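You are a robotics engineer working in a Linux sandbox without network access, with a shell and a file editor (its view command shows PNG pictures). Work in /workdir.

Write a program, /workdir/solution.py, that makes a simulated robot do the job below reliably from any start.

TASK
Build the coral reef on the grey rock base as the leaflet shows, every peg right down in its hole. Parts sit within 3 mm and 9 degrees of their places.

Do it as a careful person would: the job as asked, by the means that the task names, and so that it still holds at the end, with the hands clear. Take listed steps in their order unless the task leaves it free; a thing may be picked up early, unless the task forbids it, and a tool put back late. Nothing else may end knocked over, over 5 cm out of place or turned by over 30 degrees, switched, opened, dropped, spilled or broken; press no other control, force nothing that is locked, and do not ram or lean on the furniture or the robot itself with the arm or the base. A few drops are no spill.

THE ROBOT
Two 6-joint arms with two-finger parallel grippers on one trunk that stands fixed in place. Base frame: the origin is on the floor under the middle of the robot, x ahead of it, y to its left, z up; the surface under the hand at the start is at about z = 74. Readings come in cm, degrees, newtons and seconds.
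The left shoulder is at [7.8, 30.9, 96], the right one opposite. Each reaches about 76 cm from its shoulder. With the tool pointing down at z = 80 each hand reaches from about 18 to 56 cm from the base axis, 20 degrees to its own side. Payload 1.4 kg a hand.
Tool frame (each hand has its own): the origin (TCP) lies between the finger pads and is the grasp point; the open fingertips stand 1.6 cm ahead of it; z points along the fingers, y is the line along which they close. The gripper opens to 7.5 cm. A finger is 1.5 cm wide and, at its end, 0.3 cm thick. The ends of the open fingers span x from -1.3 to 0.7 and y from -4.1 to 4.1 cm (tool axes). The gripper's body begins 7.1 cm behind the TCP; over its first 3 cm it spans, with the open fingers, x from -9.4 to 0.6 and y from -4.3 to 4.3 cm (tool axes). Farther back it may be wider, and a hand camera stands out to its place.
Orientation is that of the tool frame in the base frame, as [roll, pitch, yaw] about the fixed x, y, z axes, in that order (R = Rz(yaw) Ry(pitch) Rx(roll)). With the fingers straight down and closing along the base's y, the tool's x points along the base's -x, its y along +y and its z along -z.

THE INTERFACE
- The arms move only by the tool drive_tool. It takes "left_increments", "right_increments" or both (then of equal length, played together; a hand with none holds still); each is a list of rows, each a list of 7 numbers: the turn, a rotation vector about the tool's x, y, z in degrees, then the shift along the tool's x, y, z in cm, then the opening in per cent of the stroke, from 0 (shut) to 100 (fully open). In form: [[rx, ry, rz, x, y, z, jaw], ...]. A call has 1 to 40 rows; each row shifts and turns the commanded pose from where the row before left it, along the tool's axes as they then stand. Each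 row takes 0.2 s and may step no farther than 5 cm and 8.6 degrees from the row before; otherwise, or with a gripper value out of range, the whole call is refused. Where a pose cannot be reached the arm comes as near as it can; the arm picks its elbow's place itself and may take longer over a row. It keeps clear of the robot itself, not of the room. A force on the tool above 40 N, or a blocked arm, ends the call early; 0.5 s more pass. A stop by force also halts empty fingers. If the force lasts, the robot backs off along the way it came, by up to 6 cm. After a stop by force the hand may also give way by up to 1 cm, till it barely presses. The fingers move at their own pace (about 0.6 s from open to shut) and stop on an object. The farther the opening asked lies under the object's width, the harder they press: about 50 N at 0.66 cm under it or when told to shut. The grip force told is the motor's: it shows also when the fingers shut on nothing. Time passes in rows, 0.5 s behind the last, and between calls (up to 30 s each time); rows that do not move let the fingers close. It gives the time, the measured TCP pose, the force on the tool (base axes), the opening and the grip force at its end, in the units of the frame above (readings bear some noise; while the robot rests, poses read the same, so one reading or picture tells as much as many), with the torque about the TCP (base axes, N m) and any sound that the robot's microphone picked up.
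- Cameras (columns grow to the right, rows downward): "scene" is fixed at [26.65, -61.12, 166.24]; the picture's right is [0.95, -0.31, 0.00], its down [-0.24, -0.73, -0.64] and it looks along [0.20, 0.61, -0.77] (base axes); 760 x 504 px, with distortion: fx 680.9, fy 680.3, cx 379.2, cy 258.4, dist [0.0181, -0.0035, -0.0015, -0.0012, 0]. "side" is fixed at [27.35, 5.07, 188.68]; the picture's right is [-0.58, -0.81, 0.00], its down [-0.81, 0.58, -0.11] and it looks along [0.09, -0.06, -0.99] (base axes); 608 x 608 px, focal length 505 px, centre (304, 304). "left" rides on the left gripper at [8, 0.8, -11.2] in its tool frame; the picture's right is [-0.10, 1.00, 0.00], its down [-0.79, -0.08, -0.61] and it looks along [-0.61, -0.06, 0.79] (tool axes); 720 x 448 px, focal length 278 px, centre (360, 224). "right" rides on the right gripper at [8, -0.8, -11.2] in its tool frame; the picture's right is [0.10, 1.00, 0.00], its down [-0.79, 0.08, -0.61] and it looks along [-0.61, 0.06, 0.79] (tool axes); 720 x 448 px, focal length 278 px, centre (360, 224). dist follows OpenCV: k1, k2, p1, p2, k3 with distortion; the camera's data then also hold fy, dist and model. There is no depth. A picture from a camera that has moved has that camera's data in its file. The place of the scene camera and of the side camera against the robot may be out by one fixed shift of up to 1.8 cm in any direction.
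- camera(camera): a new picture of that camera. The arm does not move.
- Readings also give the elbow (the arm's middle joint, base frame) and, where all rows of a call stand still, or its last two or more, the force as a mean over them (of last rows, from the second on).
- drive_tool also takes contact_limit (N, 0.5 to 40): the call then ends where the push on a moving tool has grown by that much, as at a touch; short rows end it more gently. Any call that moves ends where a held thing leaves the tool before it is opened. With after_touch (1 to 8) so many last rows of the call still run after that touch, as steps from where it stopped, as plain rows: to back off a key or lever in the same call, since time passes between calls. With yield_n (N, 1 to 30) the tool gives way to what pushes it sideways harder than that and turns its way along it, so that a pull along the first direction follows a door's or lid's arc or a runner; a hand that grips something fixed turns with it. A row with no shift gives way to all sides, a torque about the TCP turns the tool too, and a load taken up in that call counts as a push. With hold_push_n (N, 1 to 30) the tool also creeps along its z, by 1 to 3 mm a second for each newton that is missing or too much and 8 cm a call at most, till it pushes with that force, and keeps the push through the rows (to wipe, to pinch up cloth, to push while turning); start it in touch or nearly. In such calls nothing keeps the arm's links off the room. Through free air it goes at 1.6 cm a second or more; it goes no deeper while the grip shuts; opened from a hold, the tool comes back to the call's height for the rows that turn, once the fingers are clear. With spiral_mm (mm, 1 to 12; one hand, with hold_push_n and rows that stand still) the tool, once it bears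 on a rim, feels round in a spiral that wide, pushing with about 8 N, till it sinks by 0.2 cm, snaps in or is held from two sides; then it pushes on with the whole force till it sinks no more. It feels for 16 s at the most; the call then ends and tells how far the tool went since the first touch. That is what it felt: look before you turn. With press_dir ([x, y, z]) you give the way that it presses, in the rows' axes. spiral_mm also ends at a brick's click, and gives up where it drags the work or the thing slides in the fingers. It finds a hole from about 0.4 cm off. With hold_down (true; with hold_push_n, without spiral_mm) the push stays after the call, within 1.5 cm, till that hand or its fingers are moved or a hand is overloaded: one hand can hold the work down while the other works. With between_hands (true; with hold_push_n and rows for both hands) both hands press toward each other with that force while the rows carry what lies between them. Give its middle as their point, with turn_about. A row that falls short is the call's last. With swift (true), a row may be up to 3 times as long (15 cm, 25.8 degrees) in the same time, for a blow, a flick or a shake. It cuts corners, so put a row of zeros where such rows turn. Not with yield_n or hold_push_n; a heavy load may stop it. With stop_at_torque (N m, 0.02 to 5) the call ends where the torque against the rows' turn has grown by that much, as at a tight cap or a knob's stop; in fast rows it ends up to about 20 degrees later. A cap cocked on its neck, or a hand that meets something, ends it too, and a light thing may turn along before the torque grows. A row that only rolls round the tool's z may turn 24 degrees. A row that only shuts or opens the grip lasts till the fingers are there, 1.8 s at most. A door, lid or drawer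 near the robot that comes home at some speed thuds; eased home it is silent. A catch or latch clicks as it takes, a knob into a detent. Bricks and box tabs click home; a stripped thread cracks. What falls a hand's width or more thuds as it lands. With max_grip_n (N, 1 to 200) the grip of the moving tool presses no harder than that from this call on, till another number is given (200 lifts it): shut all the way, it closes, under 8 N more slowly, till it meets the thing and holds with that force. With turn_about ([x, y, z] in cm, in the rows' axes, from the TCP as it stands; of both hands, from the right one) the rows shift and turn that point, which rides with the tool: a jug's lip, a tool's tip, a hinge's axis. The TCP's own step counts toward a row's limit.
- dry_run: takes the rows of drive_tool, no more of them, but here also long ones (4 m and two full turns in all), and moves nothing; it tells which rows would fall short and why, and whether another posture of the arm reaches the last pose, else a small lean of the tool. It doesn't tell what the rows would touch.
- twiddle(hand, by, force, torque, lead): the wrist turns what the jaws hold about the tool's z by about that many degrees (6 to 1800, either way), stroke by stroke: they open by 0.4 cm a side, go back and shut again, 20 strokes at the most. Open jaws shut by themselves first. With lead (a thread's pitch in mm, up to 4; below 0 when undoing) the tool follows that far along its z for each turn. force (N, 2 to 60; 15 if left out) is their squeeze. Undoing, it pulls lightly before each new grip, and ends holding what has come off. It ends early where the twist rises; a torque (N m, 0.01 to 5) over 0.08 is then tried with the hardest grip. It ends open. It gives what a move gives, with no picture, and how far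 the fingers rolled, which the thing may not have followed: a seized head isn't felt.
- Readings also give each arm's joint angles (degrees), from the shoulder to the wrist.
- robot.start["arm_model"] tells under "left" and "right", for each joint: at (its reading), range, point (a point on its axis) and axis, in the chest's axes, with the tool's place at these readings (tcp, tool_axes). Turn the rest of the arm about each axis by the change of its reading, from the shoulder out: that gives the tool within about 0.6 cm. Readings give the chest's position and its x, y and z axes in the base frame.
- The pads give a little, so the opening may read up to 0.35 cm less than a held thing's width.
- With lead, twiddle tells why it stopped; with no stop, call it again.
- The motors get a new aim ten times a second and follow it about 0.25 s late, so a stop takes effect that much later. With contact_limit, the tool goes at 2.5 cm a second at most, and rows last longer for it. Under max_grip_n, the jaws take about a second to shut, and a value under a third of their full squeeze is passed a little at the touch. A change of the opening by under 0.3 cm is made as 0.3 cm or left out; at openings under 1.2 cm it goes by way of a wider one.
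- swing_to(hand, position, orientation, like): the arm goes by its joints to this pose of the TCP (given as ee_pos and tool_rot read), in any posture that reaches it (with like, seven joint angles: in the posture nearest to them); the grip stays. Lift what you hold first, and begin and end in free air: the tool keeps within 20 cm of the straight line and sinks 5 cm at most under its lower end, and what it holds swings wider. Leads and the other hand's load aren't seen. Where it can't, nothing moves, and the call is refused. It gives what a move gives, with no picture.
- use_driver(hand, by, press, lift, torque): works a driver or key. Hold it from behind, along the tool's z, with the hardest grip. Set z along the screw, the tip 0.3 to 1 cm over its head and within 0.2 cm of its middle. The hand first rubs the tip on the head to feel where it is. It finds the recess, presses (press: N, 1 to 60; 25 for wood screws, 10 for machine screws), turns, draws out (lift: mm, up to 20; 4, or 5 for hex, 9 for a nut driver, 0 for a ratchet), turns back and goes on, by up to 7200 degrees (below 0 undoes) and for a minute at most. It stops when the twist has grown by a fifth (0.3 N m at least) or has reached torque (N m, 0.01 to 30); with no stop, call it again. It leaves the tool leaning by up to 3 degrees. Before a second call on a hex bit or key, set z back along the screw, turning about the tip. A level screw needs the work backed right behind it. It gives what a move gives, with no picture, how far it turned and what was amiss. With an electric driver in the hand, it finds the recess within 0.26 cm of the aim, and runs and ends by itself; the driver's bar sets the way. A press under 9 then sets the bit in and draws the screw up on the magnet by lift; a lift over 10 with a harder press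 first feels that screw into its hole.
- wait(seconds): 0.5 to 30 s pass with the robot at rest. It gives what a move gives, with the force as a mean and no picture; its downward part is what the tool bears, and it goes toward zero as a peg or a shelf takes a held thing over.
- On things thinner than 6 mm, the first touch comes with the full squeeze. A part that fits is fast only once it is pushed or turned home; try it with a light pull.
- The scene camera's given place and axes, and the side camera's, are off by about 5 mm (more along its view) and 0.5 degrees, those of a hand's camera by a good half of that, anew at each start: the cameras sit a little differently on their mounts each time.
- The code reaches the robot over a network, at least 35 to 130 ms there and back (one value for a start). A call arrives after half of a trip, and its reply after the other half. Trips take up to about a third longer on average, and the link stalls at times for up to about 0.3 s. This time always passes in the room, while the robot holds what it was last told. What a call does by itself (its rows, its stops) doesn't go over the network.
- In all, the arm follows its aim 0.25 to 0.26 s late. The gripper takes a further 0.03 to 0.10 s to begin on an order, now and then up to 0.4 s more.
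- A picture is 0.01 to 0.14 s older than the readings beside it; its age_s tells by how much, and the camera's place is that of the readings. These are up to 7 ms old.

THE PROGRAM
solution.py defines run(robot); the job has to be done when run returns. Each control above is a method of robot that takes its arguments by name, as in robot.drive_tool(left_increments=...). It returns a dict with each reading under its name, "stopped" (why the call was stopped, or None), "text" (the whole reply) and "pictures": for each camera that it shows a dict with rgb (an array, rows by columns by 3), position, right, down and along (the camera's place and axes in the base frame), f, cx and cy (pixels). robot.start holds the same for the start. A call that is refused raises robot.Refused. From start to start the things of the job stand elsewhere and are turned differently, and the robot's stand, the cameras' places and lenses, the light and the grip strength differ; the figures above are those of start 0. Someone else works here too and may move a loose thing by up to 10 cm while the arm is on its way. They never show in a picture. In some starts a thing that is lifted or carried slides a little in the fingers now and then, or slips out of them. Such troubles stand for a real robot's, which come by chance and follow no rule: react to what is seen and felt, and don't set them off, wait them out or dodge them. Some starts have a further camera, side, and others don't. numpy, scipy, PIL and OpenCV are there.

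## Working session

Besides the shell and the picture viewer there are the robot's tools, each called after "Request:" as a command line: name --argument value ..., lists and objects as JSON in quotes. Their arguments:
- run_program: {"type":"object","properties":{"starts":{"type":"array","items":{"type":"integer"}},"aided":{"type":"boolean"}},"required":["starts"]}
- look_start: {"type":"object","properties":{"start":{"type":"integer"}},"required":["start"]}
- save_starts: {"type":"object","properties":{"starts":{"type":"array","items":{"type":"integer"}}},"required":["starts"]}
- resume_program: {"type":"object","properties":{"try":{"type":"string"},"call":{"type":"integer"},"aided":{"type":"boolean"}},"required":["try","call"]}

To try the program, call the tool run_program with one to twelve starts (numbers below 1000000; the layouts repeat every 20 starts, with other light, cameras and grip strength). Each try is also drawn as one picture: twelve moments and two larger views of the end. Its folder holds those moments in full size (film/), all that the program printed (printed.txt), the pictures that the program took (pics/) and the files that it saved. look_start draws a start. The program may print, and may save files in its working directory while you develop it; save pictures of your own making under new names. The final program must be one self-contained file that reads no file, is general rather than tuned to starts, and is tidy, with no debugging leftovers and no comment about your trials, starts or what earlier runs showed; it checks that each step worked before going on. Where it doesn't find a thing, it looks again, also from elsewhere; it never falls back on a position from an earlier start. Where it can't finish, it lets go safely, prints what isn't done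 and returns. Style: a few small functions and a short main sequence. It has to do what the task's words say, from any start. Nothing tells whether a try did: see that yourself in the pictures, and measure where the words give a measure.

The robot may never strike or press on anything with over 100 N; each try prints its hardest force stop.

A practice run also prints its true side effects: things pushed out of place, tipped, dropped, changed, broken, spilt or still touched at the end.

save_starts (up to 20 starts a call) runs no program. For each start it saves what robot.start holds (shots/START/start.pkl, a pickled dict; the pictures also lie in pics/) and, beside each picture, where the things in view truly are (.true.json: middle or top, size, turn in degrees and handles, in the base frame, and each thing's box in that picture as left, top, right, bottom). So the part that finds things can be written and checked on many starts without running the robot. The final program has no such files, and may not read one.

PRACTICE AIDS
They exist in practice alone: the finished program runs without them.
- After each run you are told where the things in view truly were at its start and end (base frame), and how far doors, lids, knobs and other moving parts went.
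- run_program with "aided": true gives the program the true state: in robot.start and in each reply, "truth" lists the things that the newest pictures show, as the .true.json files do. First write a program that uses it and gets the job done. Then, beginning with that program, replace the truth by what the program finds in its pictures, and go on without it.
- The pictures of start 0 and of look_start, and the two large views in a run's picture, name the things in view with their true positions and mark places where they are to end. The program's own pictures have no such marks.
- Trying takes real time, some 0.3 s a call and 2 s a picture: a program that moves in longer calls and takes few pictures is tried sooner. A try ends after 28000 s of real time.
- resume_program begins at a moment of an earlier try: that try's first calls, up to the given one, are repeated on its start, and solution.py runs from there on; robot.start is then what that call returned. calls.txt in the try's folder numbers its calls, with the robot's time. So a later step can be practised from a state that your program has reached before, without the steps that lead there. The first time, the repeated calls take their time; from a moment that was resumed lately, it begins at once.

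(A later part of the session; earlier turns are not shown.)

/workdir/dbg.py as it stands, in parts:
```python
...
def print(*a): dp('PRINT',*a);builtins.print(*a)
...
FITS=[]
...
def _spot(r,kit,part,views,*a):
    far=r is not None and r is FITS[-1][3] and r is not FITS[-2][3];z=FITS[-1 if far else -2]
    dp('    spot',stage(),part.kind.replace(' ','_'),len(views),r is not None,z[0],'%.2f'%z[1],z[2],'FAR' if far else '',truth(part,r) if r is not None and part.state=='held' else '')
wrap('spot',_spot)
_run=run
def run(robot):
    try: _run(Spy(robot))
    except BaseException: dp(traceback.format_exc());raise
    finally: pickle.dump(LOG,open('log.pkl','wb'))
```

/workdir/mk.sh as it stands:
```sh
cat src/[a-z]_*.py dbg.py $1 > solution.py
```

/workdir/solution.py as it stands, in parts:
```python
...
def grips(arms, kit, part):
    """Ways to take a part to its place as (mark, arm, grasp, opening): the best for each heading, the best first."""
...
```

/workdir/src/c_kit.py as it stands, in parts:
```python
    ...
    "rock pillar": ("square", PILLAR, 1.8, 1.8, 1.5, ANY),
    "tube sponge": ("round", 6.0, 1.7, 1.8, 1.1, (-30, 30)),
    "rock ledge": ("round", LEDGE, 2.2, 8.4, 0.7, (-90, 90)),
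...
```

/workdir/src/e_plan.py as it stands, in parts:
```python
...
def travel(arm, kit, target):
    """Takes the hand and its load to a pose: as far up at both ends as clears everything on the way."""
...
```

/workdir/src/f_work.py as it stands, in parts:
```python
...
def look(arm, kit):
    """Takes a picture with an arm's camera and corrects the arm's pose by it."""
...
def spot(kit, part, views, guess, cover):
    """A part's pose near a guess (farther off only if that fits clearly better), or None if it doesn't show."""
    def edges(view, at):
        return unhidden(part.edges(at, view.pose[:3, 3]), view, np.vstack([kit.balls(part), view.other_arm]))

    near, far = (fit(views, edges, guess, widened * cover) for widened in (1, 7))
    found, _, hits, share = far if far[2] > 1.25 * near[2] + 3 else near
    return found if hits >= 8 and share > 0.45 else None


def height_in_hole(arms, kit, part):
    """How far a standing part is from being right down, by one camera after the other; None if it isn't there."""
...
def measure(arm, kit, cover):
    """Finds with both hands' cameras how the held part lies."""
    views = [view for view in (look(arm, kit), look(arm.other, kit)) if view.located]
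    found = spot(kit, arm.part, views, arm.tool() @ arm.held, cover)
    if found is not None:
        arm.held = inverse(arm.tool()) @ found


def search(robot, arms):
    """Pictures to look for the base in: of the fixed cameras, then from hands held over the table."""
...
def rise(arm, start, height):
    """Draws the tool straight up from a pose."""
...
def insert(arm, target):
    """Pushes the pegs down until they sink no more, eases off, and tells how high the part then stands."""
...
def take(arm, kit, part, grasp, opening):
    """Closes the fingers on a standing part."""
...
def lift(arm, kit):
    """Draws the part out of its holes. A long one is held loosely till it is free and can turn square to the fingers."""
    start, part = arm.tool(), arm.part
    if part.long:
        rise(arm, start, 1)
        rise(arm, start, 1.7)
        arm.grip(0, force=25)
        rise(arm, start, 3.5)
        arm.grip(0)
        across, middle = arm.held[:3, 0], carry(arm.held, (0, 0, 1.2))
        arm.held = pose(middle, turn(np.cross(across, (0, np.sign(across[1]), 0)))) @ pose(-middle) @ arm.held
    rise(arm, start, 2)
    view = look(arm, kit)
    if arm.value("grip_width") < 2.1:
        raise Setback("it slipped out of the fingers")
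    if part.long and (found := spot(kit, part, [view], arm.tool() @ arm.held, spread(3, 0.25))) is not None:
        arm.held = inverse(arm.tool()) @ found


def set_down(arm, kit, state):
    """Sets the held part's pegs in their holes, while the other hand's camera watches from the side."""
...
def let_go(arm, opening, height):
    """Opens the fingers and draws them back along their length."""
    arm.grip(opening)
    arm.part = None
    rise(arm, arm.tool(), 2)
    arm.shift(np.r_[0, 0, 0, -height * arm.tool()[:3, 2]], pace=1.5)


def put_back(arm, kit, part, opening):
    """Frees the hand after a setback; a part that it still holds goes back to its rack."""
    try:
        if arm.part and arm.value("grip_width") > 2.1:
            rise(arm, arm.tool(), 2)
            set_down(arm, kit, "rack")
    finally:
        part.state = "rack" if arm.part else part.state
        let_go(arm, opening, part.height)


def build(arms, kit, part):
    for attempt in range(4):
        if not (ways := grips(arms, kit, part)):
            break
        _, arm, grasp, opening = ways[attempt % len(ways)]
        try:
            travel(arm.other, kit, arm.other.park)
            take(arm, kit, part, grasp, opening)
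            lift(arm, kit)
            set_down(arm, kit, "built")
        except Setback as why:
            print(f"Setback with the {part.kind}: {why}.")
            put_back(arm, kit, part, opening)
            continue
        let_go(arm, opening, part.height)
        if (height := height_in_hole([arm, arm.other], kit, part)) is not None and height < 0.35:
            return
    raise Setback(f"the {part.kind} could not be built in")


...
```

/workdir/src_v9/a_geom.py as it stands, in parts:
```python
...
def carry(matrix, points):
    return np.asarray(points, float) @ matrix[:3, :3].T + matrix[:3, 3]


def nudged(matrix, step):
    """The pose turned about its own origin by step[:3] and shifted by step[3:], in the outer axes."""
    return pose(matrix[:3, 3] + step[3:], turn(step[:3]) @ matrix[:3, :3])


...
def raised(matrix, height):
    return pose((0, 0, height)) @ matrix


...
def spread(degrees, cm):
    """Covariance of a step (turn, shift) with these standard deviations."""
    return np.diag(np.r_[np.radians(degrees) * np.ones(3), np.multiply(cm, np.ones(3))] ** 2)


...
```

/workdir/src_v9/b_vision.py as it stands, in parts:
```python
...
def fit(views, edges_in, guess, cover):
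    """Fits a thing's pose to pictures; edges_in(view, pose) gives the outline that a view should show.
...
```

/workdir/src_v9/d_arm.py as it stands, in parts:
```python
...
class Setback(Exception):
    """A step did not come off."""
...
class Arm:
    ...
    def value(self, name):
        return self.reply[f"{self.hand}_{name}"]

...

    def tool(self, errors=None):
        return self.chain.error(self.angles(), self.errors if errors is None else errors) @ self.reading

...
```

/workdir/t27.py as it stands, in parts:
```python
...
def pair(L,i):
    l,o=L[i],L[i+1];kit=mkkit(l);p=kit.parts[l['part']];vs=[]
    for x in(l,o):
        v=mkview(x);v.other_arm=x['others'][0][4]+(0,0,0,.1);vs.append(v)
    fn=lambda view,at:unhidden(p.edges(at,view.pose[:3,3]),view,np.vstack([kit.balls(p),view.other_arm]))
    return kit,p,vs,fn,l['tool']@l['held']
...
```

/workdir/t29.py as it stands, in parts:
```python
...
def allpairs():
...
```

```bash
cd /workdir && cp -r src src_v10 && python - <<'E'
import re
def sub(f,a,b):
    s=open(f).read();assert s.count(a)==1,(f,a,s.count(a));open(f,'w').write(s.replace(a,b))
sub('src/c_kit.py','1.1, (-30, 30)),','1.1, (-30, 32)),')
sub('src/f_work.py','''    near, far = (fit(views, edges, guess, widened * cover) for widened in (1, 7))
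    found, _, hits, share = far if far[2] > 1.25 * near[2] + 3 else near
''','''    slides = (0, 1.2) if part.state == "held" else (0,)
    near = fit(views, edges, guess, cover)
    far = max((fit(views, edges, raised(guess, -slide), 7 * cover) for slide in slides), key=lambda result: result[2])
    found, _, hits, share = far if far[2] > 1.25 * near[2] + 3 else near
''')
E
cat t29.py | head -40; cat > t43.py <<'E'
__name__='x';exec(open('t29.py').read())
new=spot
exec(re.search(r'def spot.*?\n\n\n',open('src_v10/f_work.py').read(),re.S)[0]) if (re:=__import__('re')) else 0
old=spot
P=allpairs();rng=np.random.default_rng(1);A=[];K=[]
for run,i,first,l,o in P:
    if rng.random()<.6:continue
    kit,p,vs,fn,at=pair([l,o],0);ref=fit(vs,fn,at,spread(3,.15))[0];row=[]
    cov=spread(3,.15) if first else spread(1.2,.07)
    for s in(0,.6,1.0,1.5):
        g=nudged(raised(ref,s),np.r_[np.radians(1.5)*rng.normal(size=3),.08*rng.normal(size=3)]*(1 if first else .4))
        for sp in(old,new):
            f=sp(kit,p,vs,g,cov);row.append(np.nan if f is None else np.linalg.norm(carry(f,(0,0,-1.2))-carry(ref,(0,0,-1.2))))
    A.append(row);K.append(first)
    if not row[1]<.15:print(run,i,p.kind,first,row[:2])
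A=np.array(A);K=np.array(K,bool)
for k in(K,~K):
    print(k.sum())
    for n,e in zip('o0 n0 o.6 n.6 o1 n1 o1.5 n1.5'.split(),A[k].T):print(n,'none',np.isnan(e).sum(),'>.2',(e>.2).sum(),'>.5',(e>.5).sum())
E
time python t43.py
```

```text
__name__='x';exec(open('t27.py').read())
import os
def allpairs():
    if os.path.exists('pairs.pkl'): return pickle.load(open('pairs.pkl','rb'))
    P=[]
    for run in sorted(glob.glob('runs/012_*')+glob.glob('runs/011_*')):
        L=pickle.load(open(run+'/log.pkl','rb'));held=None
        for i,l in enumerate(L[:-1]):
            if l['tag'] in('lift','pick') and l['part'] is not None: held=None;continue
            if l.get('part') is not None and L[i+1]['hand']!=l['hand'] and l['tag'] in('place','set_down'):
                first=held is None
                if first: held=l['held']
                if first or run[5:8]=='012' and L[i-2]['tag']=='set_down' and L[i-3]['tag']=='lift': P.append((run[5:],i,first,{**l,'held':held},L[i+1]))
    pickle.dump(P,open('pairs.pkl','wb'));return P
if 'main' in sys.argv:
  P=allpairs();print(len(P));rng=np.random.default_rng(0);out=[]
  for run,i,first,l,o in P:
    if not first or run[:3]=='011' and rng.random()<.5:continue
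    kit,p,vs,fn,at=pair([l,o],0)
    ref,_,h0,s0=fit(vs,fn,at,spread(4,.15),rough=False)
    row=[h0,s0,np.linalg.norm(step_to(at,ref)[3:])]
    d=np.r_[np.radians(3)*rng.normal(size=3),.25*unit(rng.normal(size=3))];g=nudged(ref,d)
    for guess,cov,r in((at,spread(4,.15),True),(at,spread(4,.4),True),(g,spread(4,.15),False),(g,spread(4,.15),True),(g,spread(4,.4),True)):
        f,_,h,s=fit(vs,fn,guess,cov,r);row+=[h/h0,np.linalg.norm(carry(f,(0,0,-1.2))-carry(ref,(0,0,-1.2)))]
    out.append((run,i,p.kind,np.array(row)))
  pickle.dump(out,open('o29.pkl','wb'))
  A=np.array([o[3] for o in out]);print(len(A),'local share',np.percentile(A[:,1],[0,5,50]),'step',np.percentile(A[:,2],[50,95,100]))
  for k,name in enumerate(['rough tight','rough wide','pert local','pert rough tight','pert rough wide']):
    r,e=A[:,3+2*k],A[:,4+2*k];bad=e>.2;print(name,'bad',bad.sum(),'>.1',(e>.1).sum(),'ratio of bad',np.sort(r[bad])[::-1][:10],'err',np.sort(e[bad])[::-1][:6])
012_start22 15 rock pillar True [np.float64(0.15680732727304297), np.float64(0.15680732727304297)]
83
o0 none 0 >.2 0 >.5 0
n0 none 0 >.2 0 >.5 0
o.6 none 9 >.2 15 >.5 14
n.6 none 0 >.2 5 >.5 4
o1 none 9 >.2 32 >.5 31
n1 none 0 >.2 11 >.5 10
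o1.5 none 23 >.2 41 >.5 39
n1.5 none 2 >.2 15 >.5 15
22
o0 none 0 >.2 0 >.5 0
n0 none 0 >.2 0 >.5 0
o.6 none 4 >.2 4 >.5 4
n.6 none 1 >.2 3 >.5 3
o1 none 9 >.2 10 >.5 9
n1 none 0 >.2 0 >.5 0
o1.5 none 10 >.2 12 >.5 12
n1.5 none 0 >.2 1 >.5 1
real	2m11.371s
user	4m13.912s
sys	0m5.347s
```

```bash
cd /workdir && python - <<'E'
def sub(f,a,b):
    s=open(f).read();assert s.count(a)==1,(f,a,s.count(a));open(f,'w').write(s.replace(a,b))
W='src/f_work.py'
sub(W,'''    """Finds with both hands' cameras how the held part lies."""
    views = [view for view in (look(arm, kit), look(arm.other, kit)) if view.located]
''','''    """Finds with both hands' cameras how the held part lies."""
    views = [view for view in (look(arm, kit), look(arm.other, kit)) if view.located]
    if arm.empty():
        raise Setback("it slipped out of the fingers")
''')
sub(W,'''    if arm.value("grip_width") < 2.1:
        raise Setback("it slipped out of the fingers")
    if part.long''','''    if arm.empty():
        raise Setback("it slipped out of the fingers")
    if part.long''')
sub(W,'''    """Frees the hand after a setback; a part that it still holds goes back to its rack."""
    try:
        if arm.part and arm.value("grip_width") > 2.1:
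            rise(arm, arm.tool(), 2)
            set_down(arm, kit, "rack")
    finally:
''','''    """Frees the hand after a setback. A part that it still holds goes back to its rack, or at least gently down."""
    try:
        if arm.part and not arm.empty():
            travel(arm.other, kit, arm.other.park)
            rise(arm, arm.tool(), 2)
            set_down(arm, kit, "rack")
    except Setback:
        insert(arm, raised(arm.tool(), -6))
        raise
    finally:
''')
sub(W,'ways[attempt % len(ways)]','ways[attempt // 2 % len(ways)]')
sub('src/d_arm.py','''    def tool(self, errors=None):''','''    def empty(self):
        return self.value("grip_width") < 0.25

    def tool(self, errors=None):''')
E
grep -n "lift.* w " runs/014_start31/out.txt | tail -2 | cut -c1-140; awk '/^rock ledge/{p=1} /^sea fan/{p=0} p' runs/014_start37/out.txt | cut -c1-170 | tail -22; cat t26.py
```

```text
375:   look 165 c 1127 lift r True 116 0.78 innov [ 0.11  0.03  0.14 -0.02  0.06  0.03] w 3.32 base [-0.   -0.03  0.02] 
430:   look 189 c 1300 lift r True 78 0.82 innov [ 0.08  0.04 -0.08  0.01 -0.01 -0.  ] w 3.25 base [-0.   -0.03  0.02] 
    spot set_down rock_ledge 2 True 69 0.62 [-0.38  0.04  0.24  0.02 -0.03  0.03]  
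   settle 599 F [-1.8, 1.5, -3.0] w 4.33 off [ 0.07  0.29 -0.09 -0.1  -0.11  0.14]
   look 89 c 604 set_down l True 49 0.63 innov [-0.02 -0.01 -0.09 -0.01 -0.05 -0.02] w 4.33 base [ 0.06 -0.01  0.05] 
   look 90 c 607 set_down r True 170 0.83 innov [ 0.01 -0.03  0.01 -0.01  0.03 -0.  ] w 5.4 base [ 0.   -0.02  0.04] 
    spot set_down rock_ledge 2 True 76 0.66 [ 0.4   0.01 -0.21 -0.02  0.   -0.06]  
   hover 612 F [1.4, 0.4, -3.4] w 4.33 off [ 0.2  -0.01  0.11 -0.1   0.01  1.41]
   down 1.01 620 F [-1.0, -0.4, -0.1] w 4.33 off [-0.2  -0.52  0.04 -0.02  0.02  1.03]
PRINT Setback with the rock ledge: a peg does not go into its hole.
  TEXT 625 ["left hand out of reach, approached as far as the arm can: row 2 (row 2: the arm can't take that pose from this posture; short by 0.8 cm and 0.0 degrees)"]
   look 91 c 629 set_down l True 58 0.64 innov [ 0.2   0.15 -0.15 -0.14 -0.11 -0.03] w 4.33 base [-0.13 -0.01  0.03] 
   look 92 c 631 set_down r True 164 0.85 innov [ 0.06 -0.16  0.04 -0.02  0.1   0.04] w 5.4 base [-0.08 -0.    0.04] 
    spot set_down rock_ledge 2 True 78 0.72 [-0.14 -0.15  0.07  0.01 -0.03  0.01]  
  TEXT 632 ["left hand out of reach, approached as far as the arm can: row 2 (row 2: the arm can't take that pose from this posture; short by 1.0 cm and 0.0 degrees)"]
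  TEXT 633 ["left hand out of reach, approached as far as the arm can: row 2 (row 2: the arm can't take that pose from this posture; short by 1.0 cm and 0.0 degrees)"]
  TEXT 634 ["left hand out of reach, approached as far as the arm can: row 2 (row 2: the arm can't take that pose from this posture; short by 0.9 cm and 0.0 degrees)"]
   settle 634 F [-0.4, -1.0, -1.8] w 4.33 off [-0.14 -0.55  0.14 -7.77  0.58  4.62]
  TEXT 635 ["left hand out of reach, approached as far as the arm can: row 3 (row 3: the arm can't take that pose from this posture; short by 0.5 cm and 0.0 degrees)"]
  TEXT 639 ['left hand out of reach, approached as far as the arm can: row 1 (row 1: joint 4 at its end (1 is at the shoulder); short by 0.4 cm and 0.0 degrees)']
  TEXT 640 ["left hand out of reach, approached as far as the arm can: row 2 (row 2: the arm can't take that pose from this posture; short by 0.4 cm and 0.0 degrees)"]
  TEXT 641 ['left hand out of reach, approached as far as the arm can: row 2 (row 2: joint 4 at its end (1 is at the shoulder); short by 1.1 cm and 0.0 degrees)']
PRINT Stopped: the hand is held up.
PRINT Not built in: rock ledge, sea fan, staghorn coral, staghorn coral, sea urchin, brain coral, sea anemone, plate coral.
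exec(open('off.py').read())
import sys
st=pickle.load(open('shots/13/start.pkl','rb'));rb=types.SimpleNamespace(start=st)
def hts(g):
    z=g[:3,2];
    for h in range(-105,106):
        pass
    a=Rotation.from_matrix(g[:3,:3]).as_euler('ZYX',degrees=True)
    if abs(a[2])>90: a=np.array([a[0]+180,180-a[1],a[2]+180])
    return np.array([(a[0]+180)%360-180,180-a[1]%360,(a[2]+180)%360-180]).round()
if __name__=='__main__':
 for run in sorted(glob.glob('runs/011_*')):
    L=pickle.load(open(run+'/log.pkl','rb'));row=run[9:].ljust(12)
    for k in map(int,sys.argv[1].split(',')):
        ls=[l for l in L if l['states'][k]=='rack'];kit=Kit(ls[-1]['base'])
        for j,p in enumerate(kit.parts):p.state='built' if j<k else 'rack'
        arms=[Arm(rb,h) for h in('left','right')]
        for a in arms: l=[x for x in ls if x['hand']==a.hand][-1];a.errors,a.mount=l['errors'],l['mount']
        t=time.time();G=grips(arms,kit,kit.parts[k]);p=kit.parts[k]
        m,a,g,o=G[0];rooms=[comfort(a,[raised(at@g,h)])[0] for at,h in((kit.place_of(p),0),(kit.place_of(p),p.height+2.5),(kit.base@p.goal,0),(kit.base@p.goal,6))]
        row+=f' | {k} {a.hand[0]}{hts(g)} {np.round(rooms)} n{len(G)} {time.time()-t:.0f}s'
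    print(row.replace('. ',' ').replace('.]',']'))
```

```bash
cd /workdir && python - <<'E'
import re
W='src/f_work.py';s=open(W).read()
a=s.index('def put_back');b=s.index('def run(')
s=s[:a]+'''def put_back(arm, kit):
    """After a setback, sets a part that is still held back in its rack, or at least gently down.

    The ledge goes to the pillars once more: lying square in the fingers, it has its rack out of reach.
    """
    try:
        if not arm.empty():
            travel(arm.other, kit, arm.other.park)
            rise(arm, arm.tool(), 2)
            return set_down(arm, kit, "built" if arm.part.long else "rack")
    except Setback:
        insert(arm, raised(arm.tool(), -6))
    arm.part.state = "rack"


def build(arms, kit, part):
    """Moves a part from its rack to its place, until a picture shows it right down there."""
    for attempt in range(4):
        if not (ways := grips(arms, kit, part)):
            break
        _, arm, grasp, opening = ways[attempt // 2 % len(ways)]
        travel(arm.other, kit, arm.other.park)
        try:
            take(arm, kit, part, grasp, opening)
            lift(arm, kit)
            set_down(arm, kit, "built")
        except Setback as why:
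            print(f"Setback with the {part.kind}: {why}.")
            if arm.part:
                put_back(arm, kit)
        finally:
            let_go(arm, opening, part.height)
        height = height_in_hole([arm, arm.other], kit, part) if part.state == "built" else None
        if height is not None and height < 0.35:
            return
    raise Setback(f"the {part.kind} could not be built in")


'''+s[b:]
open(W,'w').write(s)
E
python - <<'E'
s=open('/workdir/dbg.py').read()
s=s.replace('''    far=r is not None and r is FITS[-1][3] and r is not FITS[-2][3];z=FITS[-1 if far else -2]
''','''    n=3 if part.state=='held' else 2;F=FITS[-n:];k=([i for i in range(n) if r is F[i][3]]+[0])[0];far=k>0;z=F[k]
''').replace("'FAR' if far else ''","'FAR%d'%k if far else ''")
open('/workdir/dbg.py','w').write(s)
E
sh mk.sh none.py; python -c "import ast;ast.parse(open('solution.py').read())"; python t26.py 3,4 | cut -c1-200; python -m pyflakes solution.py 2>/dev/null | head
```

```text
start1002    | 3 l[-30  30   0] [37 22 71 60] n1 0s | 4 r[32 30  0] [75 59 47 40] n1 0s
start123     | 3 l[-30  25   0] [40 24 65 54] n1 0s | 4 r[32 30  0] [68 54 38 29] n1 0s
start15      | 3 l[-30  20   0] [39 26 60 50] n1 0s | 4 r[32 30  0] [71 58 44 38] n1 0s
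start16      | 3 l[-30  35   0] [40 23 71 66] n1 0s | 4 r[32 30  0] [73 63 44 39] n1 0s
start17      | 3 l[-30  25   0] [39 24 64 53] n1 0s | 4 r[32 30  0] [70 59 39 33] n1 0s
start18      | 3 l[-30  35   0] [42 27 72 67] n1 0s | 4 r[32 30  0] [67 52 39 31] n1 0s
start19      | 3 l[-30  25   0] [36 24 67 56] n1 0s | 4 r[32 30  0] [70 59 44 38] n1 0s
start249     | 3 l[-30  30   0] [41 25 72 60] n1 0s | 4 r[32 25  0] [65 49 28 17] n1 0s
start4365    | 3 l[-30  25   0] [41 25 66 55] n1 0s | 4 r[32 30  0] [71 58 42 35] n1 0s
start523454  | 3 l[-30  20   0] [43 28 62 51] n1 0s | 4 r[32 30  0] [72 56 48 40] n1 0s
start70007   | 3 l[-30  30   0] [46 30 72 60] n1 0s | 4 r[32 30  0] [75 59 47 40] n1 0s
start88811   | 3 l[-30  25   0] [40 25 65 54] n1 0s | 4 r[32 30  0] [71 55 43 36] n1 0s
```

```bash
cd /workdir && python - <<'E'
W='src/f_work.py';s=open(W).read()
a='''        travel(arm.other, kit, arm.other.park)
        try:
            take('''
assert a in s
s=s.replace(a,'''        try:
            travel(arm.other, kit, arm.other.park)
            take(''')
open(W,'w').write(s)
E
sh mk.sh none.py; cat none.py
```

```text
(no output)
```

Request:
run_program --starts '[20,23,33,39,40,42,45,46,47,48,49,50]'

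```text
start 20: the program ran to its end; ended at 956 s after 795 calls; force stops 0; side effects: none; picture: runs/015_start20/film.png
truly, at the start (base frame, cm): rock base middle [49.7, 11.5, 76.6], turned -91.0 degrees; cup coral middle [53.8, 38.9, 77.6], turned -61.0 degrees; tube sponge middle [53.9, 45.9, 79.0], turned -106.0 degrees; tube sponge middle [52.9, -23.1, 79.0], turned -91.0 degrees; staghorn coral middle [45.3, 39.0, 79.1], turned -66.0 degrees; staghorn coral middle [53.0, -16.1, 79.1], turned -76.0 degrees; sea fan middle [44.5, -16.0, 79.1], turned -81.0 degrees; brain coral middle [45.2, 32.0, 77.9], turned -91.0 degrees; sea urchin middle [45.4, 46.0, 77.7], turned -111.0 degrees; sea anemone middle [44.6, -9.0, 77.8], turned -116.0 degrees; plate coral middle [44.5, -23.0, 78.0], turned -71.0 degrees; rock pillar middle [53.7, 31.9, 78.1], turned -76.0 degrees; rock pillar middle [53.1, -9.1, 78.1], turned -121.0 degrees; rock ledge middle [63.9, 11.2, 77.1], turned -91.0 degrees
truly, at the end (base frame, cm): rock base middle [49.8, 11.5, 76.6], turned -91.0 degrees; cup coral middle [53.0, 11.4, 79.0], turned -89.0 degrees; tube sponge middle [52.3, 23.2, 80.4], turned -92.0 degrees; tube sponge middle [52.0, -0.4, 80.4], turned -93.0 degrees; staghorn coral middle [53.1, 17.3, 86.9], turned -91.0 degrees; staghorn coral middle [53.0, 5.4, 86.9], turned -91.0 degrees; sea fan middle [53.0, 11.4, 86.9], turned -92.0 degrees; brain coral middle [46.1, 20.8, 79.3], turned -91.0 degrees; sea urchin middle [45.3, 14.6, 79.1], turned -90.0 degrees; sea anemone middle [45.3, 8.4, 79.2], turned -91.0 degrees; plate coral middle [45.9, 2.2, 79.4], turned -91.0 degrees; rock pillar middle [53.0, 16.9, 79.5], turned -91.0 degrees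; rock pillar middle [52.9, 5.9, 79.5], turned -91.0 degrees; rock ledge middle [53.0, 11.4, 82.7], turned -91.0 degrees
The reef is built.

start 23: the program ran to its end; ended at 985 s after 847 calls; force stops 0; side effects: none; picture: runs/015_start23/film.png
truly, at the start (base frame, cm): rock base middle [50.6, 11.9, 76.6], turned -90.0 degrees; cup coral middle [54.2, 39.4, 77.6], turned -60.0 degrees; tube sponge middle [54.2, 46.4, 79.0], turned -105.0 degrees; tube sponge middle [54.4, -22.6, 79.0], turned -90.0 degrees; staghorn coral middle [45.7, 39.3, 79.1], turned -65.0 degrees; staghorn coral middle [54.4, -15.6, 79.1], turned -75.0 degrees; sea fan middle [45.9, -15.7, 79.1], turned -80.0 degrees; brain coral middle [45.7, 32.3, 77.9], turned -90.0 degrees; sea urchin middle [45.7, 46.3, 77.7], turned -110.0 degrees; sea anemone middle [45.9, -8.7, 77.8], turned -115.0 degrees; plate coral middle [45.9, -22.7, 78.0], turned -70.0 degrees; rock pillar middle [54.2, 32.4, 78.1], turned -75.0 degrees; rock pillar middle [54.4, -8.6, 78.1], turned -120.0 degrees; rock ledge middle [64.8, 11.9, 77.1], turned -90.0 degrees; reef ware board middle [57.3, 11.9, 75.3], turned -90.0 degrees
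truly, at the end (base frame, cm): rock base middle [50.6, 11.9, 76.6], turned -90.0 degrees; cup coral middle [53.8, 11.9, 79.0], turned -89.0 degrees; tube sponge middle [53.0, 23.6, 80.4], turned -90.0 degrees; tube sponge middle [53.1, 0.1, 80.4], turned -93.0 degrees; staghorn coral middle [53.9, 17.8, 86.9], turned -90.0 degrees; staghorn coral middle [53.9, 5.8, 86.9], turned -90.0 degrees; sea fan middle [53.9, 11.8, 86.9], turned -90.0 degrees; brain coral middle [46.8, 21.1, 79.3], turned -91.0 degrees; sea urchin middle [46.2, 14.9, 79.1], turned -90.0 degrees; sea anemone middle [46.2, 8.7, 79.2], turned -89.0 degrees; plate coral middle [46.9, 2.6, 79.4], turned -90.0 degrees; rock pillar middle [53.8, 17.3, 79.5], turned -90.0 degrees; rock pillar middle [53.9, 6.3, 79.5], turned -90.0 degrees; rock ledge middle [53.9, 11.8, 82.7], turned -90.0 degrees; reef ware board middle [57.3, 11.9, 75.3], turned -90.0 degrees
The reef is built.

start 33: the program ran to its end; ended at 985 s after 814 calls; force stops 0; side effects: none; picture: runs/015_start33/film.png
truly, at the start (base frame, cm): rock base middle [50.8, 13.0, 76.6], turned -90.0 degrees; cup coral middle [54.5, 40.5, 77.6], turned -60.0 degrees; tube sponge middle [54.5, 47.5, 79.0], turned -105.0 degrees; tube sponge middle [54.5, -21.5, 79.0], turned -90.0 degrees; staghorn coral middle [46.0, 40.5, 79.1], turned -65.0 degrees; staghorn coral middle [54.5, -14.5, 79.1], turned -75.0 degrees; sea fan middle [46.0, -14.5, 79.1], turned -80.0 degrees; brain coral middle [46.0, 33.5, 77.9], turned -90.0 degrees; sea urchin middle [46.0, 47.5, 77.7], turned -110.0 degrees; sea anemone middle [46.0, -7.5, 77.8], turned -115.0 degrees; plate coral middle [46.0, -21.5, 78.0], turned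 -70.0 degrees; rock pillar middle [54.5, 33.5, 78.1], turned -75.0 degrees; rock pillar middle [54.5, -7.5, 78.1], turned -120.0 degrees; rock ledge middle [65.0, 13.0, 77.1], turned -90.0 degrees
truly, at the end (base frame, cm): rock base middle [50.8, 13.1, 76.6], turned -90.0 degrees; cup coral middle [54.0, 13.0, 79.0], turned -89.0 degrees; tube sponge middle [53.2, 24.8, 80.4], turned -90.0 degrees; tube sponge middle [53.3, 1.2, 80.4], turned -92.0 degrees; staghorn coral middle [54.1, 19.0, 86.9], turned -90.0 degrees; staghorn coral middle [54.1, 7.0, 86.9], turned -91.0 degrees; sea fan middle [54.1, 12.9, 86.9], turned -91.0 degrees; brain coral middle [47.1, 22.3, 79.3], turned -90.0 degrees; sea urchin middle [46.3, 16.1, 79.1], turned -89.0 degrees; sea anemone middle [46.3, 10.0, 79.2], turned -90.0 degrees; plate coral middle [47.0, 3.7, 79.4], turned -90.0 degrees; rock pillar middle [54.1, 18.5, 79.5], turned -90.0 degrees; rock pillar middle [54.1, 7.5, 79.5], turned -90.0 degrees; rock ledge middle [54.1, 13.0, 82.7], turned -90.0 degrees; reef ware board middle [57.5, 13.0, 75.3], turned -90.0 degrees
The reef is built.

start 39: the program ran to its end; ended at 987 s after 798 calls; force stops 0; side effects: none; picture: runs/015_start39/film.png
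truly, at the start (base frame, cm): rock base middle [50.8, 13.0, 76.6], turned -90.0 degrees; cup coral middle [54.5, 40.5, 77.6], turned -60.0 degrees; tube sponge middle [54.5, 47.5, 79.0], turned -105.0 degrees; tube sponge middle [54.5, -21.5, 79.0], turned -90.0 degrees; staghorn coral middle [46.0, 40.5, 79.1], turned -65.0 degrees; staghorn coral middle [54.5, -14.5, 79.1], turned -75.0 degrees; sea fan middle [46.0, -14.5, 79.1], turned -80.0 degrees; brain coral middle [46.0, 33.5, 77.9], turned -90.0 degrees; sea urchin middle [46.0, 47.5, 77.7], turned -110.0 degrees; sea anemone middle [46.0, -7.5, 77.8], turned -115.0 degrees; plate coral middle [46.0, -21.5, 78.0], turned -70.0 degrees; rock pillar middle [54.5, 33.5, 78.1], turned -75.0 degrees; rock pillar middle [54.5, -7.5, 78.1], turned -120.0 degrees; rock ledge middle [65.0, 13.0, 77.1], turned -90.0 degrees
truly, at the end (base frame, cm): rock base middle [50.8, 13.1, 76.6], turned -90.0 degrees; cup coral middle [54.1, 13.0, 79.0], turned -90.0 degrees; tube sponge middle [53.2, 24.8, 80.4], turned -91.0 degrees; tube sponge middle [53.3, 1.3, 80.4], turned -91.0 degrees; staghorn coral middle [54.1, 19.0, 86.9], turned -90.0 degrees; staghorn coral middle [54.1, 7.0, 86.9], turned -91.0 degrees; sea fan middle [54.1, 13.0, 86.9], turned -90.0 degrees; brain coral middle [47.0, 22.3, 79.3], turned -90.0 degrees; sea urchin middle [46.4, 16.1, 79.1], turned -89.0 degrees; sea anemone middle [46.4, 9.9, 79.2], turned -89.0 degrees; plate coral middle [47.1, 3.7, 79.4], turned -90.0 degrees; rock pillar middle [54.1, 18.5, 79.5], turned -90.0 degrees; rock pillar middle [54.1, 7.5, 79.5], turned -91.0 degrees; rock ledge middle [54.1, 13.0, 82.7], turned -91.0 degrees; reef ware board middle [57.5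, 13.0, 75.3], turned -90.0 degrees
The reef is built.

start 40: the program ran to its end; ended at 1103 s after 911 calls; force stops 0; side effects: none; picture: runs/015_start40/film.png
truly, at the start (base frame, cm): rock base middle [49.7, 11.5, 76.6], turned -91.0 degrees; cup coral middle [53.8, 38.9, 77.6], turned -61.0 degrees; tube sponge middle [53.9, 45.9, 79.0], turned -106.0 degrees; tube sponge middle [52.9, -23.1, 79.0], turned -91.0 degrees; staghorn coral middle [45.3, 39.0, 79.1], turned -66.0 degrees; staghorn coral middle [53.0, -16.1, 79.1], turned -76.0 degrees; sea fan middle [44.5, -16.0, 79.1], turned -81.0 degrees; brain coral middle [45.2, 32.0, 77.9], turned -91.0 degrees; sea urchin middle [45.4, 46.0, 77.7], turned -111.0 degrees; sea anemone middle [44.6, -9.0, 77.8], turned -116.0 degrees; plate coral middle [44.5, -23.0, 78.0], turned -71.0 degrees; rock pillar middle [53.7, 31.9, 78.1], turned -76.0 degrees; rock pillar middle [53.1, -9.1, 78.1], turned -121.0 degrees; rock ledge middle [63.9, 11.2, 77.1], turned -91.0 degrees
truly, at the end (base frame, cm): rock base middle [49.8, 11.5, 76.6], turned -91.0 degrees; cup coral middle [53.0, 11.4, 79.0], turned -90.0 degrees; tube sponge middle [52.4, 23.1, 80.4], turned -91.0 degrees; tube sponge middle [52.0, -0.4, 80.4], turned -92.0 degrees; staghorn coral middle [53.1, 17.3, 86.9], turned -90.0 degrees; staghorn coral middle [53.0, 5.4, 86.9], turned -91.0 degrees; sea fan middle [53.0, 11.3, 86.9], turned -91.0 degrees; brain coral middle [46.2, 20.8, 79.3], turned -91.0 degrees; sea urchin middle [45.4, 14.6, 79.1], turned -90.0 degrees; sea anemone middle [45.3, 8.4, 79.2], turned -91.0 degrees; plate coral middle [45.9, 2.1, 79.4], turned -91.0 degrees; rock pillar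 middle [53.1, 16.8, 79.5], turned -91.0 degrees; rock pillar middle [52.9, 5.8, 79.5], turned -91.0 degrees; rock ledge middle [53.0, 11.3, 82.7], turned -91.0 degrees; reef ware board middle [56.5, 11.3, 75.3], turned -91.0 degrees
The reef is built.

start 42: the program ran to its end; ended at 994 s after 805 calls; force stops 0; side effects: none; picture: runs/015_start42/film.png
truly, at the start (base frame, cm): rock base middle [49.9, 13.5, 76.6], turned -91.0 degrees; cup coral middle [54.1, 40.8, 77.6], turned -61.0 degrees; tube sponge middle [54.3, 47.8, 79.0], turned -106.0 degrees; tube sponge middle [52.9, -21.1, 79.0], turned -91.0 degrees; staghorn coral middle [45.6, 41.0, 79.1], turned -66.0 degrees; staghorn coral middle [53.0, -14.1, 79.1], turned -76.0 degrees; sea fan middle [44.5, -14.0, 79.1], turned -81.0 degrees; brain coral middle [45.5, 34.0, 77.9], turned -91.0 degrees; sea urchin middle [45.8, 48.0, 77.7], turned -111.0 degrees; sea anemone middle [44.6, -7.0, 77.8], turned -116.0 degrees; plate coral middle [44.4, -21.0, 78.0], turned -71.0 degrees; rock pillar middle [54.0, 33.8, 78.1], turned -76.0 degrees; rock pillar middle [53.1, -7.1, 78.1], turned -121.0 degrees; rock ledge middle [64.1, 13.1, 77.1], turned -91.0 degrees
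truly, at the end (base frame, cm): rock base middle [49.9, 13.5, 76.6], turned -91.0 degrees; cup coral middle [53.1, 13.4, 79.0], turned -91.0 degrees; tube sponge middle [52.5, 25.2, 80.4], turned -91.0 degrees; tube sponge middle [52.1, 1.6, 80.4], turned -93.0 degrees; staghorn coral middle [53.2, 19.4, 86.9], turned -90.0 degrees; staghorn coral middle [53.0, 7.4, 86.9], turned -91.0 degrees; sea fan middle [53.1, 13.4, 86.9], turned -90.0 degrees; brain coral middle [46.3, 22.8, 79.3], turned -92.0 degrees; sea urchin middle [45.5, 16.6, 79.1], turned -90.0 degrees; sea anemone middle [45.3, 10.4, 79.2], turned -90.0 degrees; plate coral middle [45.9, 4.2, 79.4], turned -91.0 degrees; rock pillar middle [53.2, 18.9, 79.5], turned -91.0 degrees; rock pillar middle [53.0, 7.9, 79.5], turned -91.0 degrees; rock ledge middle [53.1, 13.4, 82.7], turned -91.0 degrees; reef ware board middle [56.6, 13.3, 75.3], turned -91.0 degrees
The reef is built.

start 45: the program ran to its end; ended at 985 s after 793 calls; force stops 0; side effects: none; picture: runs/015_start45/film.png
truly, at the start (base frame, cm): rock base middle [49.4, 14.1, 76.6], turned -89.0 degrees; cup coral middle [52.6, 41.6, 77.6], turned -59.0 degrees; tube sponge middle [52.5, 48.6, 79.0], turned -104.0 degrees; tube sponge middle [53.7, -20.4, 79.0], turned -89.0 degrees; staghorn coral middle [44.1, 41.4, 79.1], turned -64.0 degrees; staghorn coral middle [53.6, -13.4, 79.1], turned -74.0 degrees; sea fan middle [45.1, -13.5, 79.1], turned -79.0 degrees; brain coral middle [44.3, 34.4, 77.9], turned -89.0 degrees; sea urchin middle [44.0, 48.4, 77.7], turned -109.0 degrees; sea anemone middle [45.0, -6.5, 77.8], turned -114.0 degrees; plate coral middle [45.3, -20.6, 78.0], turned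 -69.0 degrees; rock pillar middle [52.8, 34.6, 78.1], turned -74.0 degrees; rock pillar middle [53.5, -6.4, 78.1], turned -119.0 degrees; rock ledge middle [63.6, 14.3, 77.1], turned -89.0 degrees
truly, at the end (base frame, cm): rock base middle [49.5, 14.1, 76.6], turned -89.0 degrees; cup coral middle [52.6, 14.1, 79.0], turned -89.0 degrees; tube sponge middle [51.7, 25.9, 80.4], turned -89.0 degrees; tube sponge middle [52.1, 2.3, 80.4], turned -92.0 degrees; staghorn coral middle [52.6, 20.2, 86.9], turned -89.0 degrees; staghorn coral middle [52.9, 8.2, 86.9], turned -90.0 degrees; sea fan middle [52.8, 14.2, 86.9], turned -89.0 degrees; brain coral middle [45.5, 23.3, 79.3], turned -88.0 degrees; sea urchin middle [44.9, 17.1, 79.1], turned -89.0 degrees; sea anemone middle [45.0, 10.9, 79.2], turned -89.0 degrees; plate coral middle [45.9, 4.7, 79.4], turned -89.0 degrees; rock pillar middle [52.6, 19.6, 79.5], turned -89.0 degrees; rock pillar middle [52.8, 8.6, 79.5], turned -89.0 degrees; rock ledge middle [52.7, 14.2, 82.7], turned -89.0 degrees; reef ware board middle [56.1, 14.2, 75.3], turned -89.0 degrees
The reef is built.

start 46: the program ran to its end; ended at 1060 s after 835 calls; force stops 0; side effects: none; picture: runs/015_start46/film.png
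truly, at the start (base frame, cm): rock base middle [49.5, 12.9, 76.6], turned -90.0 degrees; cup coral middle [53.4, 40.3, 77.6], turned -60.0 degrees; tube sponge middle [53.4, 47.3, 79.0], turned -105.0 degrees; tube sponge middle [52.9, -21.7, 79.0], turned -90.0 degrees; staghorn coral middle [44.9, 40.3, 79.1], turned -65.0 degrees; staghorn coral middle [53.0, -14.7, 79.1], turned -75.0 degrees; sea fan middle [44.5, -14.7, 79.1], turned -80.0 degrees; brain coral middle [44.8, 33.3, 77.9], turned -90.0 degrees; sea urchin middle [44.9, 47.3, 77.7], turned -110.0 degrees; sea anemone middle [44.5, -7.7, 77.8], turned -115.0 degrees; plate coral middle [44.5, -21.7, 78.0], turned -70.0 degrees; rock pillar middle [53.3, 33.3, 78.1], turned -75.0 degrees; rock pillar middle [53.0, -7.7, 78.1], turned -120.0 degrees; rock ledge middle [63.7, 12.7, 77.1], turned -90.0 degrees
truly, at the end (base frame, cm): rock base middle [49.5, 12.9, 76.6], turned -90.0 degrees; cup coral middle [52.7, 12.8, 79.0], turned -91.0 degrees; tube sponge middle [52.0, 24.6, 80.4], turned -92.0 degrees; tube sponge middle [51.9, 1.0, 80.4], turned -93.0 degrees; staghorn coral middle [52.9, 18.7, 86.9], turned -91.0 degrees; staghorn coral middle [52.7, 6.8, 86.9], turned -91.0 degrees; sea fan middle [52.8, 12.7, 86.9], turned -91.0 degrees; brain coral middle [45.8, 22.2, 79.3], turned -91.0 degrees; sea urchin middle [45.1, 15.9, 79.1], turned -91.0 degrees; sea anemone middle [45.0, 9.7, 79.2], turned -90.0 degrees; plate coral middle [45.6, 3.5, 79.4], turned -89.0 degrees; rock pillar middle [52.8, 18.3, 79.5], turned -90.0 degrees; rock pillar middle [52.7, 7.3, 79.5], turned -90.0 degrees; rock ledge middle [52.8, 12.7, 82.7], turned -91.0 degrees; reef ware board middle [56.2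, 12.8, 75.3], turned -90.0 degrees
The reef is built.

start 47: the program ran to its end; ended at 800 s after 687 calls; force stops 0; side effects: none; picture: runs/015_start47/film.png
truly, at the start (base frame, cm): rock base middle [49.1, 12.1, 76.6], turned -91.0 degrees; cup coral middle [53.2, 39.4, 77.6], turned -61.0 degrees; tube sponge middle [53.4, 46.4, 79.0], turned -106.0 degrees; tube sponge middle [52.3, -22.6, 79.0], turned -91.0 degrees; staghorn coral middle [44.7, 39.6, 79.1], turned -66.0 degrees; staghorn coral middle [52.4, -15.6, 79.1], turned -76.0 degrees; sea fan middle [43.9, -15.4, 79.1], turned -81.0 degrees; brain coral middle [44.6, 32.6, 77.9], turned -91.0 degrees; sea urchin middle [44.9, 46.6, 77.7], turned -111.0 degrees; sea anemone middle [44.0, -8.4, 77.8], turned -116.0 degrees; plate coral middle [43.8, -22.4, 78.0], turned -71.0 degrees; rock pillar middle [53.1, 32.4, 78.1], turned -76.0 degrees; rock pillar middle [52.5, -8.6, 78.1], turned -121.0 degrees; rock ledge middle [63.3, 11.8, 77.1], turned -91.0 degrees
truly, at the end (base frame, cm): rock base middle [49.2, 12.0, 76.6], turned -91.0 degrees; cup coral middle [52.4, 11.9, 79.0], turned -91.0 degrees; tube sponge middle [51.7, 23.7, 80.4], turned -91.0 degrees; tube sponge middle [51.4, 0.2, 80.4], turned -92.0 degrees; staghorn coral middle [52.5, 17.9, 86.9], turned -91.0 degrees; staghorn coral middle [52.3, 5.9, 86.9], turned -91.0 degrees; sea fan middle [52.4, 11.9, 86.9], turned -91.0 degrees; brain coral middle [47.0, 23.3, 79.6], turned -48.0 degrees; sea urchin middle [44.7, 15.2, 79.1], turned -90.0 degrees; sea anemone middle [44.0, -8.4, 77.8], turned -116.0 degrees; plate coral middle [43.8, -22.4, 78.0], turned -71.0 degrees; rock pillar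 middle [52.5, 17.4, 79.5], turned -91.0 degrees; rock pillar middle [52.3, 6.4, 79.5], turned -91.0 degrees; rock ledge middle [52.4, 11.9, 82.7], turned -91.0 degrees; reef ware board middle [55.8, 11.9, 75.3], turned -91.0 degrees
Setback with the brain coral: stopped in row 5 (left hand): the held thing left the tool; the commanded pose is now the measured one.
Setback with the brain coral: it is not to be seen where it should stand.
Setback with the brain coral: it is not to be seen where it should stand.
Setback with the brain coral: it is not to be seen where it should stand.
Stopped: the brain coral could not be built in.
Not built in: brain coral, sea anemone, plate coral.

start 48: the program ran to its end; ended at 967 s after 815 calls; force stops 0; side effects: none; picture: runs/015_start48/film.png
truly, at the start (base frame, cm): rock base middle [49.8, 14.2, 76.6], turned -89.0 degrees; cup coral middle [53.0, 41.7, 77.6], turned -59.0 degrees; tube sponge middle [52.8, 48.7, 79.0], turned -104.0 degrees; tube sponge middle [54.2, -20.3, 79.0], turned -89.0 degrees; staghorn coral middle [44.5, 41.5, 79.1], turned -64.0 degrees; staghorn coral middle [54.1, -13.3, 79.1], turned -74.0 degrees; sea fan middle [45.6, -13.5, 79.1], turned -79.0 degrees; brain coral middle [44.6, 34.5, 77.9], turned -89.0 degrees; sea urchin middle [44.3, 48.5, 77.7], turned -109.0 degrees; sea anemone middle [45.4, -6.5, 77.8], turned -114.0 degrees; plate coral middle [45.8, -20.5, 78.0], turned -69.0 degrees; rock pillar middle [53.1, 34.7, 78.1], turned -74.0 degrees; rock pillar middle [53.9, -6.3, 78.1], turned -119.0 degrees; rock ledge middle [64.0, 14.4, 77.1], turned -89.0 degrees
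truly, at the end (base frame, cm): rock base middle [49.9, 14.2, 76.6], turned -89.0 degrees; cup coral middle [53.1, 14.2, 79.0], turned -88.0 degrees; tube sponge middle [52.0, 25.9, 80.4], turned -89.0 degrees; tube sponge middle [52.6, 2.4, 80.4], turned -92.0 degrees; staghorn coral middle [53.0, 20.2, 86.9], turned -88.0 degrees; staghorn coral middle [53.3, 8.2, 86.9], turned -90.0 degrees; sea fan middle [53.2, 14.2, 86.9], turned -87.0 degrees; brain coral middle [45.9, 23.3, 79.3], turned -90.0 degrees; sea urchin middle [45.3, 17.1, 79.1], turned -88.0 degrees; sea anemone middle [45.4, 11.0, 79.2], turned -88.0 degrees; plate coral middle [46.3, 4.8, 79.4], turned -89.0 degrees; rock pillar middle [53.0, 19.7, 79.5], turned -89.0 degrees; rock pillar middle [53.2, 8.7, 79.5], turned -89.0 degrees; rock ledge middle [53.2, 14.2, 82.7], turned -89.0 degrees; reef ware board middle [56.6, 14.3, 75.3], turned -89.0 degrees
The reef is built.

start 49: the program ran to its end; ended at 968 s after 791 calls; force stops 0; side effects: none; picture: runs/015_start49/film.png
truly, at the start (base frame, cm): rock base middle [49.7, 12.0, 76.6], turned -91.0 degrees; cup coral middle [53.9, 39.4, 77.6], turned -61.0 degrees; tube sponge middle [54.1, 46.4, 79.0], turned -106.0 degrees; tube sponge middle [52.7, -22.6, 79.0], turned -91.0 degrees; staghorn coral middle [45.4, 39.6, 79.1], turned -66.0 degrees; staghorn coral middle [52.8, -15.6, 79.1], turned -76.0 degrees; sea fan middle [44.3, -15.4, 79.1], turned -81.0 degrees; brain coral middle [45.3, 32.6, 77.9], turned -91.0 degrees; sea urchin middle [45.6, 46.6, 77.7], turned -111.0 degrees; sea anemone middle [44.5, -8.4, 77.8], turned -116.0 degrees; plate coral middle [44.2, -22.4, 78.0], turned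 -71.0 degrees; rock pillar middle [53.8, 32.4, 78.1], turned -76.0 degrees; rock pillar middle [53.0, -8.6, 78.1], turned -121.0 degrees; rock ledge middle [63.9, 11.7, 77.1], turned -91.0 degrees
truly, at the end (base frame, cm): rock base middle [49.7, 12.0, 76.6], turned -91.0 degrees; cup coral middle [52.9, 11.9, 79.0], turned -91.0 degrees; tube sponge middle [52.4, 23.7, 80.4], turned -92.0 degrees; tube sponge middle [51.9, 0.1, 80.4], turned -93.0 degrees; staghorn coral middle [53.1, 18.0, 86.9], turned -90.0 degrees; staghorn coral middle [52.9, 6.0, 86.9], turned -92.0 degrees; sea fan middle [53.0, 11.9, 86.9], turned -92.0 degrees; brain coral middle [46.1, 21.4, 79.3], turned -92.0 degrees; sea urchin middle [45.3, 15.1, 79.1], turned -90.0 degrees; sea anemone middle [45.2, 9.0, 79.2], turned -91.0 degrees; plate coral middle [45.8, 2.7, 79.4], turned -92.0 degrees; rock pillar middle [53.1, 17.4, 79.5], turned -91.0 degrees; rock pillar middle [52.8, 6.4, 79.5], turned -91.0 degrees; rock ledge middle [53.0, 11.9, 82.7], turned -91.0 degrees; reef ware board middle [56.4, 11.8, 75.3], turned -91.0 degrees
The reef is built.

start 50: the program ran to its end; ended at 996 s after 818 calls; force stops 0; side effects: none; picture: runs/015_start50/film.png
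truly, at the start (base frame, cm): rock base middle [49.1, 12.1, 76.6], turned -90.0 degrees; cup coral middle [52.7, 39.6, 77.6], turned -60.0 degrees; tube sponge middle [52.7, 46.6, 79.0], turned -105.0 degrees; tube sponge middle [53.0, -22.4, 79.0], turned -90.0 degrees; staghorn coral middle [44.2, 39.6, 79.1], turned -65.0 degrees; staghorn coral middle [53.0, -15.4, 79.1], turned -75.0 degrees; sea fan middle [44.5, -15.4, 79.1], turned -80.0 degrees; brain coral middle [44.2, 32.6, 77.9], turned -90.0 degrees; sea urchin middle [44.2, 46.6, 77.7], turned -110.0 degrees; sea anemone middle [44.4, -8.4, 77.8], turned -115.0 degrees; plate coral middle [44.5, -22.5, 78.0], turned -70.0 degrees; rock pillar middle [52.7, 32.6, 78.1], turned -75.0 degrees; rock pillar middle [52.9, -8.4, 78.1], turned -120.0 degrees; rock ledge middle [63.3, 12.1, 77.1], turned -90.0 degrees
truly, at the end (base frame, cm): rock base middle [49.2, 12.2, 76.6], turned -90.0 degrees; cup coral middle [52.4, 12.2, 79.0], turned -89.0 degrees; tube sponge middle [51.6, 24.0, 80.4], turned -90.0 degrees; tube sponge middle [51.8, 0.4, 80.4], turned -91.0 degrees; staghorn coral middle [52.4, 18.1, 86.9], turned -88.0 degrees; staghorn coral middle [52.5, 6.1, 86.9], turned -89.0 degrees; sea fan middle [52.4, 12.1, 86.9], turned -89.0 degrees; brain coral middle [45.4, 21.4, 79.3], turned -91.0 degrees; sea urchin middle [44.7, 15.2, 79.1], turned -88.0 degrees; sea anemone middle [44.8, 9.0, 79.2], turned -90.0 degrees; plate coral middle [45.6, 2.8, 79.4], turned -89.0 degrees; rock pillar middle [52.4, 17.6, 79.5], turned -89.0 degrees; rock pillar middle [52.5, 6.6, 79.5], turned -90.0 degrees; rock ledge middle [52.4, 12.1, 82.7], turned -89.0 degrees; reef ware board middle [55.8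, 12.1, 75.3], turned -90.0 degrees
The reef is built.
```

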